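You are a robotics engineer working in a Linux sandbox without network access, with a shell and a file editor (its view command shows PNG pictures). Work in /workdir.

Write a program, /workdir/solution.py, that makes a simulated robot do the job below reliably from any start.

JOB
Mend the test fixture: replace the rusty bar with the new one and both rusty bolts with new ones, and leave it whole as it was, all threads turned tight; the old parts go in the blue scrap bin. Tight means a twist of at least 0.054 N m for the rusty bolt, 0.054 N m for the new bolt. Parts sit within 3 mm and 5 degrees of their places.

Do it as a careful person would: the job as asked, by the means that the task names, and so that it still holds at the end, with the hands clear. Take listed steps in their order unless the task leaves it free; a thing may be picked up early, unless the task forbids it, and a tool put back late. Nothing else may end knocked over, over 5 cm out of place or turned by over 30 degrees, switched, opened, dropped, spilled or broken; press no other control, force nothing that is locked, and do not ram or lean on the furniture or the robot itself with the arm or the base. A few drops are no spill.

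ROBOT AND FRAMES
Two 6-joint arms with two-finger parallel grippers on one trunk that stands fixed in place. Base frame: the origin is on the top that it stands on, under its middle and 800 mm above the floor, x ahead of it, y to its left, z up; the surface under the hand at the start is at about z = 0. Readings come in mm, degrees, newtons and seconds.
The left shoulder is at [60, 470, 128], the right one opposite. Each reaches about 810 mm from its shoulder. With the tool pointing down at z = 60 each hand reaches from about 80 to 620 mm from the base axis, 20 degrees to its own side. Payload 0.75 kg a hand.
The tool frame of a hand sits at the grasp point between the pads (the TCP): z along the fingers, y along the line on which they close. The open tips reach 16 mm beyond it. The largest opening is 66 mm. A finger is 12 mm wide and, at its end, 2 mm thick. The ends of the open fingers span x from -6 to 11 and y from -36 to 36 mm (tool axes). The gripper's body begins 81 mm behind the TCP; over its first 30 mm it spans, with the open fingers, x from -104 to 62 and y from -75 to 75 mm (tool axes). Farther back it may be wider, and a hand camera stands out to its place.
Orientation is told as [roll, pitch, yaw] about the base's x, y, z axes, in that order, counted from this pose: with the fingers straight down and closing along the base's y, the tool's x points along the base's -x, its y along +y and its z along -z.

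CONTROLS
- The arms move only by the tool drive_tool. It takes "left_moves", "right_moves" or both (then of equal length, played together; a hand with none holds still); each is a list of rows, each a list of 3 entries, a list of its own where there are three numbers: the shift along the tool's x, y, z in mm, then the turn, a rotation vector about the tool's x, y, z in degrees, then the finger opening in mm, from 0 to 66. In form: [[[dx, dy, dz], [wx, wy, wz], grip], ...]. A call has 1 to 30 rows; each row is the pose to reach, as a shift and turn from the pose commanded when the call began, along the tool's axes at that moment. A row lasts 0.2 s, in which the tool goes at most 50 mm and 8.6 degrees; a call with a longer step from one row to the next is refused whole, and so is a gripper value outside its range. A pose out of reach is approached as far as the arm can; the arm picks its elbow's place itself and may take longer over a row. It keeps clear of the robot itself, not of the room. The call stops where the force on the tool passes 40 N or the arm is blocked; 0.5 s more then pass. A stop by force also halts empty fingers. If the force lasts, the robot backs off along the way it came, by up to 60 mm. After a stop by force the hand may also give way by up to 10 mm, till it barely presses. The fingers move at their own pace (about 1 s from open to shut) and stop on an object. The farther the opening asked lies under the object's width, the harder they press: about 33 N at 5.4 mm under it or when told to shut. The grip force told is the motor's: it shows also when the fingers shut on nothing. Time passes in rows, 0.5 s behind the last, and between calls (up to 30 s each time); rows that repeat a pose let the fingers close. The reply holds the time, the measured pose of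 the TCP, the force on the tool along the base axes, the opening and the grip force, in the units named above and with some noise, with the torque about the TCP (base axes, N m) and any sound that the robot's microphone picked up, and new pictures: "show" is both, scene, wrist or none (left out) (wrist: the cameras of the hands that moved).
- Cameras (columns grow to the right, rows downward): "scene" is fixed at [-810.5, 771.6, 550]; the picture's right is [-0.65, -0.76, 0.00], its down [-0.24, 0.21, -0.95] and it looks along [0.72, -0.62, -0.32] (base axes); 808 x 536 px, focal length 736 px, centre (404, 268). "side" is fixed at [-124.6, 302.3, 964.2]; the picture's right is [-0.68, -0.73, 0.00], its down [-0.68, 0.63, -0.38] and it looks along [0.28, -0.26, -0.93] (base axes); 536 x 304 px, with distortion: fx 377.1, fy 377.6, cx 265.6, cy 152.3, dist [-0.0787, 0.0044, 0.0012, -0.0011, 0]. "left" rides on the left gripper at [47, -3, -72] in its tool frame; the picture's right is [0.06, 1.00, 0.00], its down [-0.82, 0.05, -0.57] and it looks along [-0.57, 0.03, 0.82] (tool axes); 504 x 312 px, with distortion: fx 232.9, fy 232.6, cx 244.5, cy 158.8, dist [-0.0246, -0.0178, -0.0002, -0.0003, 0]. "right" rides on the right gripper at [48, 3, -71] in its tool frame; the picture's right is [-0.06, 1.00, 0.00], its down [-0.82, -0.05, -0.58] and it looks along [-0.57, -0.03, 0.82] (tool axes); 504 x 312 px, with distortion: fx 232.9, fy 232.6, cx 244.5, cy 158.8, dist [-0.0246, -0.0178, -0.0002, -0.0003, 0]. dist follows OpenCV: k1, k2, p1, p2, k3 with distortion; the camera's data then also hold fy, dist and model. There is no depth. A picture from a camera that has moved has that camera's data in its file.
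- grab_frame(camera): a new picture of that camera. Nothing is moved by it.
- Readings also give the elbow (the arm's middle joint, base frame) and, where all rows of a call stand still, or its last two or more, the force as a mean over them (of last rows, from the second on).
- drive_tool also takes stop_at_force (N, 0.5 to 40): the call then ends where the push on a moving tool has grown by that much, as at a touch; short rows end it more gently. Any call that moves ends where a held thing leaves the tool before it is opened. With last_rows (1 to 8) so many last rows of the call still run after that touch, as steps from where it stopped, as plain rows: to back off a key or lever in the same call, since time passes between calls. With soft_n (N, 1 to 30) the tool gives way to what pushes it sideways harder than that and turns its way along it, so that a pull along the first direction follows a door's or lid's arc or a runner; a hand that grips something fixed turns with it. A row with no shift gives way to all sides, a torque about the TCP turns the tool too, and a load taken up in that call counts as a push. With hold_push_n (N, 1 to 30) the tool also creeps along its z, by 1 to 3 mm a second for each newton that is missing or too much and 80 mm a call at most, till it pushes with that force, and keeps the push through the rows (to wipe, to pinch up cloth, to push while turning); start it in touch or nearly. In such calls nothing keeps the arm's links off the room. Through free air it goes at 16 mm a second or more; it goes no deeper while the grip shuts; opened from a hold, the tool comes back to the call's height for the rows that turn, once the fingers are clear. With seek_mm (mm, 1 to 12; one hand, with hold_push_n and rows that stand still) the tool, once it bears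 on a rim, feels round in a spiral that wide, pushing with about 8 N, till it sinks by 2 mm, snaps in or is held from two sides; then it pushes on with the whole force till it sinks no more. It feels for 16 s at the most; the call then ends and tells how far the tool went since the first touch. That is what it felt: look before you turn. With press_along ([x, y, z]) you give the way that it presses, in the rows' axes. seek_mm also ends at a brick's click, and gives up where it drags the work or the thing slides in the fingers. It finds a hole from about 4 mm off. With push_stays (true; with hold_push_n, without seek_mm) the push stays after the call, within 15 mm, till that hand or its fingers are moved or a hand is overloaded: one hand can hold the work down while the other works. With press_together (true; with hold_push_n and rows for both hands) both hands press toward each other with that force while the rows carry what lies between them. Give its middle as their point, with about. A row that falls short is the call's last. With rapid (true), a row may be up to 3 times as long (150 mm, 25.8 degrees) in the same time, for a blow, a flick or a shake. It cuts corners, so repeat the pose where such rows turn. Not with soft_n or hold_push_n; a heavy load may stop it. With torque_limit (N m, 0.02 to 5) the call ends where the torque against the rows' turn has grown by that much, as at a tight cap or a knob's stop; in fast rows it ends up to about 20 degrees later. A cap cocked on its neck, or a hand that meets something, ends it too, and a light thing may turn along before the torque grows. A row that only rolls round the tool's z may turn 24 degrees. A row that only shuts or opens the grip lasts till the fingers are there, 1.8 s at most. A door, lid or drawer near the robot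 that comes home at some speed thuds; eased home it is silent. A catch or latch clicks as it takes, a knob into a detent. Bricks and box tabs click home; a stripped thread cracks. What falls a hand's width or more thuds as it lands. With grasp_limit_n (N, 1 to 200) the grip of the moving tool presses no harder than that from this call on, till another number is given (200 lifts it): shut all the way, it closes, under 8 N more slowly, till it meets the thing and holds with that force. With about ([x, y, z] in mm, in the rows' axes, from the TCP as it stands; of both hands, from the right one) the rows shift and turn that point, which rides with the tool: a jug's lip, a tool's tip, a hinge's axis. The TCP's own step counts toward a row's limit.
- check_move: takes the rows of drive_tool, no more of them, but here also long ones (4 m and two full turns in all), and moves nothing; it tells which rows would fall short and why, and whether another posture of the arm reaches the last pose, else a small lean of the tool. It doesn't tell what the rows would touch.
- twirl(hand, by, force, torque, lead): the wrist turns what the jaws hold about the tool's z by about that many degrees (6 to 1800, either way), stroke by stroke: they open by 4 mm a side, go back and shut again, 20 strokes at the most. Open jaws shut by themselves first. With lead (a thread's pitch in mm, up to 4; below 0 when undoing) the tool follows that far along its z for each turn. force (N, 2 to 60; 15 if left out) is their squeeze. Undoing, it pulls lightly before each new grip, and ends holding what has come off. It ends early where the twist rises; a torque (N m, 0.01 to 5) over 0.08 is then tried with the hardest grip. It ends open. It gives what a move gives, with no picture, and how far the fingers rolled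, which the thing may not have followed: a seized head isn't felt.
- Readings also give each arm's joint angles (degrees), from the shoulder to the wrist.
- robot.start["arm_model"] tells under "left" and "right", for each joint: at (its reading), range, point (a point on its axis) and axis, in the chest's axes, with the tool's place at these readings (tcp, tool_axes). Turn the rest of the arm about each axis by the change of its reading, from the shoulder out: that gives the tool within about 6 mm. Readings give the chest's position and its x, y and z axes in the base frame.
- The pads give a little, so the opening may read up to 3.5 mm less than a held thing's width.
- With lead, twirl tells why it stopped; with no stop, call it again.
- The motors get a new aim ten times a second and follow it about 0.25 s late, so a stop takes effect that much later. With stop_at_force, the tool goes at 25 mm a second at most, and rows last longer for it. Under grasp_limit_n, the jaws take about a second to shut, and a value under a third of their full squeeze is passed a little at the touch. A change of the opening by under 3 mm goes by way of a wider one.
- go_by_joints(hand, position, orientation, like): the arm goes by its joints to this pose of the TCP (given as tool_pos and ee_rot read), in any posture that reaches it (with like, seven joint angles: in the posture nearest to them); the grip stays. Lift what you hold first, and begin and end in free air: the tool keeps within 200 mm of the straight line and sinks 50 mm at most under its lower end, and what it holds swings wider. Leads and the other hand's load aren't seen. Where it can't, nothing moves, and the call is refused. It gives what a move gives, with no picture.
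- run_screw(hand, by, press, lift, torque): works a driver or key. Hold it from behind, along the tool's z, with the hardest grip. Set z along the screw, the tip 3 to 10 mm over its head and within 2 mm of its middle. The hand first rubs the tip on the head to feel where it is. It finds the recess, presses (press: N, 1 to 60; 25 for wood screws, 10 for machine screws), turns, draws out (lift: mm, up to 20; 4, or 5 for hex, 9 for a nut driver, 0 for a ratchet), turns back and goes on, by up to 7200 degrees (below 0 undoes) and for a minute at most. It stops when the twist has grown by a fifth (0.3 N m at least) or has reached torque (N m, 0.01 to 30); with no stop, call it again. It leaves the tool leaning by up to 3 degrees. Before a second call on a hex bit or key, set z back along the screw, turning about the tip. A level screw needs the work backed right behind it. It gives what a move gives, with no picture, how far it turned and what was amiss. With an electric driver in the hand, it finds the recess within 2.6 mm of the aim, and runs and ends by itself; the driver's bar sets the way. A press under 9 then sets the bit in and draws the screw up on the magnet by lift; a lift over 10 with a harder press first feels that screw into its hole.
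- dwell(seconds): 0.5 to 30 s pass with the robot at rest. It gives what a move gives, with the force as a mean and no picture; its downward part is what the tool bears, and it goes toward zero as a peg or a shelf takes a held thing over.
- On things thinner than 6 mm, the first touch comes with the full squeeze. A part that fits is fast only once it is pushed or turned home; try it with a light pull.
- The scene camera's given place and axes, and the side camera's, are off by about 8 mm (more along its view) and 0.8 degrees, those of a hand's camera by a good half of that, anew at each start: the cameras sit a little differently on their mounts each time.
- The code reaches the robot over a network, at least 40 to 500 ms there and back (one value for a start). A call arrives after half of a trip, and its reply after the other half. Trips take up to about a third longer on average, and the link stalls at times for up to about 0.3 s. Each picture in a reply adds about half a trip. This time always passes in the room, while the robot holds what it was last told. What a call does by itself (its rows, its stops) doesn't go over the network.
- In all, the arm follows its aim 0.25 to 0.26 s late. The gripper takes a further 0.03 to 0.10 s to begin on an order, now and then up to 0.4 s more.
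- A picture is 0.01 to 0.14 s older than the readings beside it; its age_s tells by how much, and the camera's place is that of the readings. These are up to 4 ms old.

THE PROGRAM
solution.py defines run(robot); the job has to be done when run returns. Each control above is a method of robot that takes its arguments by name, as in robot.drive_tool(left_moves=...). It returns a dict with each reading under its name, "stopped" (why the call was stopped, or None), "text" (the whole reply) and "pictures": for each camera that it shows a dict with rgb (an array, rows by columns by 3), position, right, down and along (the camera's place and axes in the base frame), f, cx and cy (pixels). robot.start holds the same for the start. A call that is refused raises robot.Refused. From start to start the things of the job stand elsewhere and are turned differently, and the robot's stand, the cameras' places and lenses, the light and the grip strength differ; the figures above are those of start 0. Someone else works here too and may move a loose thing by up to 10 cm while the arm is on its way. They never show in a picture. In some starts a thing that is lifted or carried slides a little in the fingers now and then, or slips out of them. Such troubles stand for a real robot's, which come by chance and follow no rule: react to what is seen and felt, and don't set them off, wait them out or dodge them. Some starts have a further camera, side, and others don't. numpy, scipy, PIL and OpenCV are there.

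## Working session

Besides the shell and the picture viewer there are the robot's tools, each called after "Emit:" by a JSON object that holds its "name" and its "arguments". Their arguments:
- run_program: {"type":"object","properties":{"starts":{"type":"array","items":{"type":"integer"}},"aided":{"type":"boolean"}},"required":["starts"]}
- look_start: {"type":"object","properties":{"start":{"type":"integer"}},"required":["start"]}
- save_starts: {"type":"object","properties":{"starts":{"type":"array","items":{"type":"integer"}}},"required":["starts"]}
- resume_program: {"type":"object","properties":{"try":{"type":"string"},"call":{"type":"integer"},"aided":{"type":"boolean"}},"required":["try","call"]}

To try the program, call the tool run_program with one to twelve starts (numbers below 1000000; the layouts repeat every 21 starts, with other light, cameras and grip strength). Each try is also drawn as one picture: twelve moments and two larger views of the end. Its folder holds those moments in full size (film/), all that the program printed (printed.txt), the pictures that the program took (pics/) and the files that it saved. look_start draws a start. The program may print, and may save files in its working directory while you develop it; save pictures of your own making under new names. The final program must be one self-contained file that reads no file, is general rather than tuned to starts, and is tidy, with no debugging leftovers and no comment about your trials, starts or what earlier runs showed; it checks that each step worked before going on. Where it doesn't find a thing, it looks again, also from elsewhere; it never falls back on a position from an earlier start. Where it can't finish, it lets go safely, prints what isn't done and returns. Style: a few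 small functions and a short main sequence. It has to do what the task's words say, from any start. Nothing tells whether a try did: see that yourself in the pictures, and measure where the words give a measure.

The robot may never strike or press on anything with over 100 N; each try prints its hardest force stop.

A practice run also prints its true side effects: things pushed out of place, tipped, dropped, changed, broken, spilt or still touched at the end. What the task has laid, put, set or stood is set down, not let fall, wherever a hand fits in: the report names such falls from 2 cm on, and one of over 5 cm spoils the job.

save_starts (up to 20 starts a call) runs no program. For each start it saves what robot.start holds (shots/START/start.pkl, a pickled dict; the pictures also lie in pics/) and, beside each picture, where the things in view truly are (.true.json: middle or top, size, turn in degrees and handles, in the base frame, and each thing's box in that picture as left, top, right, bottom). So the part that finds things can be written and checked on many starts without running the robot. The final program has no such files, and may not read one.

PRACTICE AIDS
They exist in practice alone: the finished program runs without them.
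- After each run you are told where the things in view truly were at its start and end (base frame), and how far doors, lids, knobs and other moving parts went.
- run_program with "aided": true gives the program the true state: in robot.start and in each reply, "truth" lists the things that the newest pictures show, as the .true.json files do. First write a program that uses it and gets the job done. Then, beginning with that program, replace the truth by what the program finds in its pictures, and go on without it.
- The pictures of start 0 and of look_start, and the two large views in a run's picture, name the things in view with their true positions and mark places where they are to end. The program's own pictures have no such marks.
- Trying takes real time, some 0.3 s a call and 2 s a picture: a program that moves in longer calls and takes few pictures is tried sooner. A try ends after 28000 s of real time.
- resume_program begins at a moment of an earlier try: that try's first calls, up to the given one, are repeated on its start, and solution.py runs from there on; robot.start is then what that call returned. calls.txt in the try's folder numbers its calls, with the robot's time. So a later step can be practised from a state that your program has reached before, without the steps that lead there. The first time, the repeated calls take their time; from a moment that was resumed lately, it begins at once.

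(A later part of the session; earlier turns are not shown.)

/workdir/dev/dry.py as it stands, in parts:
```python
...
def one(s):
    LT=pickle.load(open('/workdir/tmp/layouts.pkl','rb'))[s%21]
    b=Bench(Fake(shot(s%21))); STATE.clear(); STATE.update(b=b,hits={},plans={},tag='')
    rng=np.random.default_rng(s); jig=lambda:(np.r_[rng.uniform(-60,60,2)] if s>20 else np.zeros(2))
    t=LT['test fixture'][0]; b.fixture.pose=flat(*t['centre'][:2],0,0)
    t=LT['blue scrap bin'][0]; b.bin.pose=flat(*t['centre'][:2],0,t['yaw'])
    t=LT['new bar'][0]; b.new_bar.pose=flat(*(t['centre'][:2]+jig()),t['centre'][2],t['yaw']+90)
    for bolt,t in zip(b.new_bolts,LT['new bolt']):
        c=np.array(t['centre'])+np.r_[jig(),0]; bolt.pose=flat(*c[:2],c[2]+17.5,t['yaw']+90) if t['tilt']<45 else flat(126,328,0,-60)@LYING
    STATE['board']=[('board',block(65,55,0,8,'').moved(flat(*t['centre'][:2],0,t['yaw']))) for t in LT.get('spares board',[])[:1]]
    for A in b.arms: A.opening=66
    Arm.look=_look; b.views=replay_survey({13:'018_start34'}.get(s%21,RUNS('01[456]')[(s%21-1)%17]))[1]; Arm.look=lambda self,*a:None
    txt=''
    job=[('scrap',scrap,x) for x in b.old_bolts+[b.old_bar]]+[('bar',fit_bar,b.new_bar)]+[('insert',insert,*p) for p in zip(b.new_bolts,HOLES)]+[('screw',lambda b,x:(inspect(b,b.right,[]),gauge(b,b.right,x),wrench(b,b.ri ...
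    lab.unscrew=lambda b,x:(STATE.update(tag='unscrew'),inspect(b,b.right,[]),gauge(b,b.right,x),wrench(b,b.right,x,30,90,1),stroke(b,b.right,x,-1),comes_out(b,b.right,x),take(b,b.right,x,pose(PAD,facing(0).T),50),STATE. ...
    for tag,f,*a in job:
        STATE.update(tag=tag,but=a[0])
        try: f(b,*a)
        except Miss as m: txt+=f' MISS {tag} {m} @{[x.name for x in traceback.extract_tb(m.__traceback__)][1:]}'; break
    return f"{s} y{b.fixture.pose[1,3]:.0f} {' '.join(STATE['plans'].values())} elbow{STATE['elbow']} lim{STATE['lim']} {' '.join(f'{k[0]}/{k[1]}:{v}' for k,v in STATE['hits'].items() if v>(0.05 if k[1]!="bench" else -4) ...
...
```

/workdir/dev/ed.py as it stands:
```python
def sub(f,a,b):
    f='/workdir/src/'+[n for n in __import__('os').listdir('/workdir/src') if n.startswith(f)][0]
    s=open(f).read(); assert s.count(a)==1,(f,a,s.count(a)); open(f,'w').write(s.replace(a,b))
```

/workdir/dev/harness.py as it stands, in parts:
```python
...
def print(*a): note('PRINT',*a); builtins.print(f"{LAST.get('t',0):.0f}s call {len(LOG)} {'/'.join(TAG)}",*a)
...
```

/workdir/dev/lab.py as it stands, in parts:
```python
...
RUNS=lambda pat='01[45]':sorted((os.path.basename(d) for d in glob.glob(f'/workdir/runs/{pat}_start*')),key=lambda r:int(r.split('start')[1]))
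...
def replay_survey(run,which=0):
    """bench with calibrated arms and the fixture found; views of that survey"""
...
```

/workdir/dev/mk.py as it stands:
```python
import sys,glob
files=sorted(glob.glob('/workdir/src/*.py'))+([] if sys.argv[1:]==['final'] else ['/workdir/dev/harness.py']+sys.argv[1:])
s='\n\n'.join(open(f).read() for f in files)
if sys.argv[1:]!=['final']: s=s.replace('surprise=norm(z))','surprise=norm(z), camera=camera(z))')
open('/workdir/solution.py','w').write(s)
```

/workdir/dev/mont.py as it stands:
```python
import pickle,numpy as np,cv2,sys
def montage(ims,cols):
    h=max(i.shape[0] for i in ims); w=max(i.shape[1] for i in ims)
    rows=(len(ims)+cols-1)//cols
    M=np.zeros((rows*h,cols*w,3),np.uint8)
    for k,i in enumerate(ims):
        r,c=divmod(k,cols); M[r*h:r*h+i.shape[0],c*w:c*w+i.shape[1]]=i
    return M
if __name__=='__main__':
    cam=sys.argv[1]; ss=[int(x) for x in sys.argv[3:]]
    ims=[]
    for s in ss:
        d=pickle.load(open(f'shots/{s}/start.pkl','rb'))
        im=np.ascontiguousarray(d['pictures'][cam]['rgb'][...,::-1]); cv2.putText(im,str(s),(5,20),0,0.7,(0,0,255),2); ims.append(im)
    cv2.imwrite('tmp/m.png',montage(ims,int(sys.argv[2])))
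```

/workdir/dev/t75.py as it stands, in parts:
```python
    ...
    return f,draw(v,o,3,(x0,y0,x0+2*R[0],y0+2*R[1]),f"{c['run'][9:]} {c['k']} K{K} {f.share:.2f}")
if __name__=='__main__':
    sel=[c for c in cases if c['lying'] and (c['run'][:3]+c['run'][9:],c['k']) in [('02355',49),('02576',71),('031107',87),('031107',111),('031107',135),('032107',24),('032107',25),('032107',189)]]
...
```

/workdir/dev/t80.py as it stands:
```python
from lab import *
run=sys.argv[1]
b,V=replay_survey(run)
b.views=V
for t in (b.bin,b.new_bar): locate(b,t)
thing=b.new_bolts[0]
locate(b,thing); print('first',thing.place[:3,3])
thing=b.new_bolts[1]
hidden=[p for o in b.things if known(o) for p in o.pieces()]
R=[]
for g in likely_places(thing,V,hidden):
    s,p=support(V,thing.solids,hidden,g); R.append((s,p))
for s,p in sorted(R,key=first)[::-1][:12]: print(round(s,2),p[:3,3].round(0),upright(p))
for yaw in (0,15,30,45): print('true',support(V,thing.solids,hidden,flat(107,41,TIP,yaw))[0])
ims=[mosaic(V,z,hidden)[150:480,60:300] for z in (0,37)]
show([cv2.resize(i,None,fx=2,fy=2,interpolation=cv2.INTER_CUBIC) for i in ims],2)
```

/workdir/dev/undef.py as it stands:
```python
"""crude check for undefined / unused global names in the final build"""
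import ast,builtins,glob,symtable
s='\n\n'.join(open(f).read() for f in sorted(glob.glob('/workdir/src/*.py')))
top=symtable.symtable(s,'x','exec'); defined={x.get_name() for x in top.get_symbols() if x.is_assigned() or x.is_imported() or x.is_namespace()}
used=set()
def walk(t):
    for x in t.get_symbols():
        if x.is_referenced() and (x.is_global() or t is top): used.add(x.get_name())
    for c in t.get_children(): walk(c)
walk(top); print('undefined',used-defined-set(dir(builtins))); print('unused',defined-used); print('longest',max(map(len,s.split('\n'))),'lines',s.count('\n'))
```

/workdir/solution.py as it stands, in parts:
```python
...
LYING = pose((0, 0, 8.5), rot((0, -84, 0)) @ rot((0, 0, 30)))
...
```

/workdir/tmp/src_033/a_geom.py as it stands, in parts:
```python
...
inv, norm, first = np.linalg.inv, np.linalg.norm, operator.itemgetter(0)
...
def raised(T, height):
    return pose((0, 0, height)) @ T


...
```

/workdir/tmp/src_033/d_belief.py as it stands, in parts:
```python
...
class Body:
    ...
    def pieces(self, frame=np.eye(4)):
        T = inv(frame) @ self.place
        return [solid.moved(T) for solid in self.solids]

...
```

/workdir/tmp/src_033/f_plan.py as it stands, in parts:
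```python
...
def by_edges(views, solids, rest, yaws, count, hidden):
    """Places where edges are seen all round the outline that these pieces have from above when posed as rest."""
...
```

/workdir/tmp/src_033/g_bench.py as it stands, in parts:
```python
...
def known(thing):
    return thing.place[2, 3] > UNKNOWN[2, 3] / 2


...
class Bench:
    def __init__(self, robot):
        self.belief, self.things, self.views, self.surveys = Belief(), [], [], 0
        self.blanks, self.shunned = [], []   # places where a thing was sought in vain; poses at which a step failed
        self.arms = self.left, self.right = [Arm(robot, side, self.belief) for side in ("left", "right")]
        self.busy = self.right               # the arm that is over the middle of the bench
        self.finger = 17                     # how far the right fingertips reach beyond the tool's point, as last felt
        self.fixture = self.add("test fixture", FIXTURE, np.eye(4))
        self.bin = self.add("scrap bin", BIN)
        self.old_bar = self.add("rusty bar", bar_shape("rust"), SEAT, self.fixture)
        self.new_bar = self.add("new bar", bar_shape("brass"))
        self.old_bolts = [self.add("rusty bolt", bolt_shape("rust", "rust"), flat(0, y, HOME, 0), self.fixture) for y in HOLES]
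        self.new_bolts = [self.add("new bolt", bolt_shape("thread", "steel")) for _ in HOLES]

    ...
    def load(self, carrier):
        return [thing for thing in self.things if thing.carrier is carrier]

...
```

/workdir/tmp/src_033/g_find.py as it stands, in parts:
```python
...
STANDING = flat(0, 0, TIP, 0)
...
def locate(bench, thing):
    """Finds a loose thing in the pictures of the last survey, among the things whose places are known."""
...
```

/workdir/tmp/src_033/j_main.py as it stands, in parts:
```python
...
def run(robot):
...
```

View /workdir/tmp/m.png

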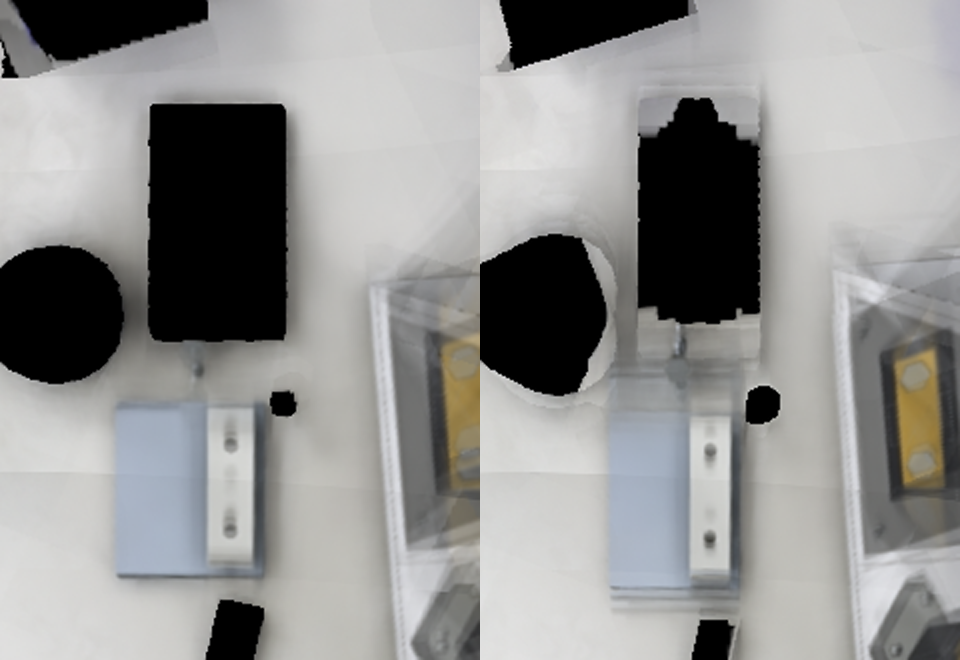

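```bash
cd /workdir/dev; cat > t81.py <<'E'
from lab import *
from multiprocessing import Pool
import re
LT=pickle.load(open('/workdir/tmp/layouts.pkl','rb'))
def one(run):
    s=int(run.split('start')[1])
    try: b,V=replay_survey(run)
    except Exception as e: return f'{run} {e}'
    b.views=V
    for t in (b.bin,b.new_bar): locate(b,t)
    thing=b.new_bolts[0]
    hidden=[p for o in b.things if known(o) for p in o.pieces()]
    T=[t for t in LT[s%21]['new bolt'] if t['tilt']<45]
    out=f'{run} L{s%21}'
    C={fl:by_edges(V,thing.solids,raised(STANDING,fl),(0,30),60,hidden) for fl in (0,8)}
    for t in T:
        out+=f" | z{t['centre'][2]:.0f}"
        for fl in C:
            k=[i for i,c in enumerate(C[fl]) if norm(c[:2,3]-t['centre'][:2])<9]
            out+=f" {k[0] if k else '-'}"
    return out
if __name__=='__main__':
    cv2.setNumThreads(1)
    with Pool(2) as p: print('\n'.join(p.map(one,RUNS('03[13]')+RUNS('02[458]'),1)))
E
time python t81.py
```

```text
Still running in the background as job /tmp/bash_jobs.1000/e7447374a6d3 (pid 11398).
```

```bash
cat /tmp/bash_jobs.1000/e7447374a6d3/rc; cat /tmp/bash_jobs.1000/e7447374a6d3/stdout /tmp/bash_jobs.1000/e7447374a6d3/stderr; ps aux | grep t81 | head; free -m
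```

```text
0
031_start100 L16 | z20 1 3 | z20 0 0
031_start101 L17 | z20 - - | z20 - -
031_start102 L18 | z20 0 0 | z20 2 -
031_start104 L20 | z20 1 1 | z20 0 3
031_start105 L0 | z20 0 3 | z20 1 6
031_start106 L1 | z20 1 1 | z20 0 2
031_start107 L2 | z20 0 0 | z20 1 2
031_start108 L3 | z20 4 12 | z28 2 2
031_start109 L4 | z20 0 1 | z20 2 5
031_start110 L5 | z20 0 2 | z20 1 1
033_start111 L6 | z20 0 0 | z20 1 2
033_start112 L7 | z20 3 5 | z20 1 2
033_start113 L8 | z20 1 1 | z20 0 3
033_start114 L9 | z20 0 1 | z20 1 0
033_start115 L10 | z20 0 0 | z20 1 8
033_start116 L11 | z20 0 6 | z20 2 14
033_start117 L12 | z20 0 1 | z20 1 7
033_start118 L13 | z20 0 1
033_start119 L14 | z28 3 2 | z20 0 0
033_start120 L15 | z28 2 0 | z20 0 -
033_start124 L19 | z20 12 - | z20 1 4
033_start128 L2 | z20 0 0 | z20 1 2
024_start42 L0 | z20 0 2 | z20 1 0
024_start43 L1 | z20 0 1 | z20 1 2
024_start44 L2 | z20 0 0 | z20 1 2
025_start45 L3 | z20 2 44 | z28 3 2
024_start47 L5 | z20 0 1 | z20 1 0
024_start49 L7 | z20 2 3 | z20 1 2
024_start50 L8 | z20 1 1 | z20 0 2
024_start51 L9 | z20 1 - | z20 0 0
025_start52 L10 | z20 0 0 | z20 1 15
028_start52 L10 | z20 0 0 | z20 1 11
024_start53 L11 | z20 0 2 | z20 2 8
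025_start56 L14 | z28 4 2 | z20 0 0
025_start57 L15 | z28 2 1 | z20 0 2
025_start58 L16 | z20 1 12 | z20 0 0
025_start59 L17 | z20 - - | z20 - -
025_start60 L18 | z20 0 1 | z20 3 3
025_start61 L19 | z20 8 - | z20 2 3
025_start62 L20 | z20 1 2 | z20 0 3
028_start63 L0 | z20 0 3 | z20 1 1
028_start64 L1 | z20 0 1 | z20 1 2
028_start65 L2 | z20 0 0 | z20 1 1
028_start66 L3 | z20 4 - | z28 2 1
028_start67 L4 | z20 0 2 | z20 3 6
025_start68 L5 | z20 0 0 | z20 1 1
025_start70 L7 | z20 2 3 | z20 0 2
025_start76 L13 | z20 0 0

real	14m57.540s
user	29m4.610s
sys	0m5.694s
agent    11539  0.0  0.0   4320  2680 ?        S    10:29   0:00 grep t81
               total        used        free      shared  buff/cache   available
Mem:            3984         270        3786          13         104        3714
Swap:              0           0           0
```

```bash
cd /workdir; grep -n "located\|PRINT\|fit.* new bolt" runs/031_start101/out.txt | head -14; grep -n "located\|PRINT" runs/025_start59/out.txt runs/025_start61/out.txt; cd dev; python -c "
import pickle
LT=pickle.load(open('/workdir/tmp/layouts.pkl','rb'))
for s in (17,19): print([t['centre'] for t in LT[s]['new bolt']])"; tail -1 ../runs/033_start1*/out.txt | grep cpu
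```

```text
4:  45.0   22     located scrap bin at [ 102.5 -244.     0. ] -105 0.0
5:  45.0   22     located new bar at [231.5 138.5  13. ] -40 0.0
6:  45.0   22     located new bolt at [ 98.  233.   37.5] 0 0.0
7:  45.0   22     located new bolt at [158.   45.5  37.5] 15 0.0
165: 625.3  268     fit52 new bolt 0.68/47/1.9 d [-2.5 -2.3  2.6] at [ 96.9 230.1  36.4] 7 0.1
167: 632.8  272     fit53 new bolt 0.77/46/0.5 d [-0.1  0.5 -0.4] at [ 96.8 230.5  36.5] 9 0.2
171: 640.8  277     fit54 new bolt 0.72/34/0.7 d [-0.   0.9  0.3] at [ 95.8 229.7  72.4] 9 0.3 rel [ 3.2  0.  11. ] 25.4
172: 649.3  281     fit55 new bolt 0.76/31/0.9 d [ 0.  -0.  -0.3] at [125.5 -98.2 132. ] -30 0.7 rel [ 3.4  0.1 10.7] 25.0
176: 652.0  283     fit58 new bolt 0.75/34/1.6 d [ 0.1 -0.1 -0.1] at [127.  -99.7 122.6] -30 0.8 rel [ 3.6  0.1 10.7] 26.2
186: 673.0  294     fit61 new bolt 0.82/49/1.3 d [-2.9 -1.3  2.7] at [156.3  43.7  37.1] 14 0.1
188: 680.3  298     fit62 new bolt 0.89/46/1.1 d [-0.5  0.9 -1.3] at [155.4  45.   37.2] 14 0.1
192: 693.1  306     fit63 new bolt 0.80/34/1.5 d [-0.2  0.2  1. ] at [154.3  43.7  72.3] 14 1.2 rel [ 3.5 -0.1 12.2] 25.2
193: 700.0  310     fit64 new bolt 0.80/33/1.1 d [-0.1 -0.2  0.2] at [128.8 -42.2 128.7] 30 0.5 rel [ 3.5 -0.2 12.5] 25.6
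197: 702.7  312     fit67 new bolt 0.84/34/0.9 d [-0.  -0.1  0.3] at [127.7 -43.2 121. ] 31 0.2 rel [ 3.4 -0.2 12.8] 25.7
runs/025_start59/out.txt:4:  36.0   22     located scrap bin at [ 104.  -242.5    0. ] -102 0.0 T([98.0, -241.0, 38.0], -103.0, 0)
runs/025_start59/out.txt:5:  36.0   22     located new bar at [231.5 141.5  13. ] -40 0.0 T([220.0, 142.0, 13.0], 52.0, 0)
runs/025_start59/out.txt:6:  36.0   22     located new bolt at [ 96.5 234.5  37.5] 7 0.0 T([86.0, 234.0, 20.0], 40.0, 0)
runs/025_start59/out.txt:7:  36.0   22     located new bolt at [158.   47.   37.5] 15 0.0 T([148.0, 47.0, 20.0], 45.0, 0)
runs/025_start59/out.txt:260: 734.6  368 PRINT The fixture is mended.
runs/025_start61/out.txt:4:  40.9   22     located scrap bin at [  39.5 -262.     0. ] -107 0.0 T([36.0, -261.0, 38.0], -108.0, 0)
runs/025_start61/out.txt:5:  40.9   22     located new bar at [132.5 261.5  13. ] 12 0.0 T([130.0, 259.0, 13.0], 103.0, 0)
runs/025_start61/out.txt:6:  40.9   22     located new bolt at [171.5  68.   37.5] 37 0.0 T([168.0, 66.0, 20.0], -172.0, 0)
runs/025_start61/out.txt:7:  40.9   22     located new bolt at [108.5  41.   37.5] 0 0.0 T([105.0, 40.0, 20.0], 93.0, 0)
runs/025_start61/out.txt:271: 830.8  394 PRINT The fixture is mended.
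[[86.0, 234.0, 20.0], [148.0, 47.0, 20.0]]
[[105.0, 40.0, 20.0], [168.0, 66.0, 20.0]]tail: option used in invalid context -- 1
```

```bash
cd /workdir; grep -l Traceback runs/*/out.txt; for f in $(grep -l Traceback runs/0[23]*/out.txt); do tail -n 4 $f; done; for f in runs/033*/out.txt; do tail -n 1 $f; done; cat dev/ed.py; cat runs/033_start124/printed.txt | head -20
```

```text
runs/015_start12/out.txt
runs/015_start13/out.txt
runs/015_start7/out.txt
runs/020_start37/out.txt
runs/021_start37/out.txt
runs/026_start68/out.txt
  File "solution.py", line 1499, in fit_bar
    raise SystemError
SystemError
1227.6  630 cpu 73
  File "solution.py", line 1500, in fit_bar
    raise SystemError
SystemError
1011.4  506 cpu 60
  File "solution.py", line 1545, in tighten
    raise SystemError
SystemError
 778.9  374 cpu 68
1054.0  532 cpu 108
1001.6  506 cpu 86
1174.4  531 cpu 106
1093.9  513 cpu 83
 933.6  487 cpu 83
1073.4  500 cpu 83
1156.3  495 cpu 87
1040.0  567 cpu 97
1075.7  530 cpu 91
1047.0  501 cpu 87
1290.9  602 cpu 180
 947.6  494 cpu 85
def sub(f,a,b):
    f='/workdir/src/'+[n for n in __import__('os').listdir('/workdir/src') if n.startswith(f)][0]
    s=open(f).read(); assert s.count(a)==1,(f,a,s.count(a)); open(f,'w').write(s.replace(a,b))
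443s call 199  Trouble: stopped in row 10 (right hand): the held thing left the tool; the commanded pose is now the measured one.
526s call 236  Trouble: the rusty bar is not seen in the fingers.
714s call 333  Trouble: the new bolt is not where it was seen.
791s call 363  Trouble: the new bolt is not where it was seen.
1291s call 602  The fixture is mended.
```

```bash
cd /workdir/dev; python - <<'E'
from ed import sub
sub('g_find','''    return [T for rest, yaws in ((STANDING, (0, 30)), (LYING, np.arange(0, 360, 15))) for floor, count in ((0, 8), (8, 5))
            for T in by_edges(views, thing.solids, raised(rest, floor), yaws, count, hidden)]''',
'''    rests = (STANDING, (0, 30), (22, 10)), (LYING, np.arange(0, 360, 15), (8, 5))
    return [T for rest, yaws, counts in rests for floor, count in zip((0, 8), counts)
            for T in by_edges(views, thing.solids, raised(rest, floor), yaws, count, hidden)]''')
sub('a_geom','''import copy
import functools''','''"""Mends the test fixture: scraps the rusty bolts and bar, fits the new bar and screws the new bolts tight.

Things are found by laying their outlines on the hand cameras' pictures; heights are felt with the fingertips.
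Lengths are in mm and angles in degrees; a pose is a 4 x 4 matrix. The job itself is run(), at the end."""
import copy
import functools''')
E
python t80.py 033_start124 | head -4; cd ..; python dev/mk.py final; python dev/undef.py; wc solution.py; grep -n "open(\|pickle\|truth\|note(" solution.py
```

```text
first [171.5  68.   37.5]
0.43 [107.  41.  38.] True
0.38 [154. 196.   8.] False
0.36 [154. 194.  16.] False
undefined set()
unused {'run'}
longest 133 lines 1547
 1547  9563 73683 solution.py
```

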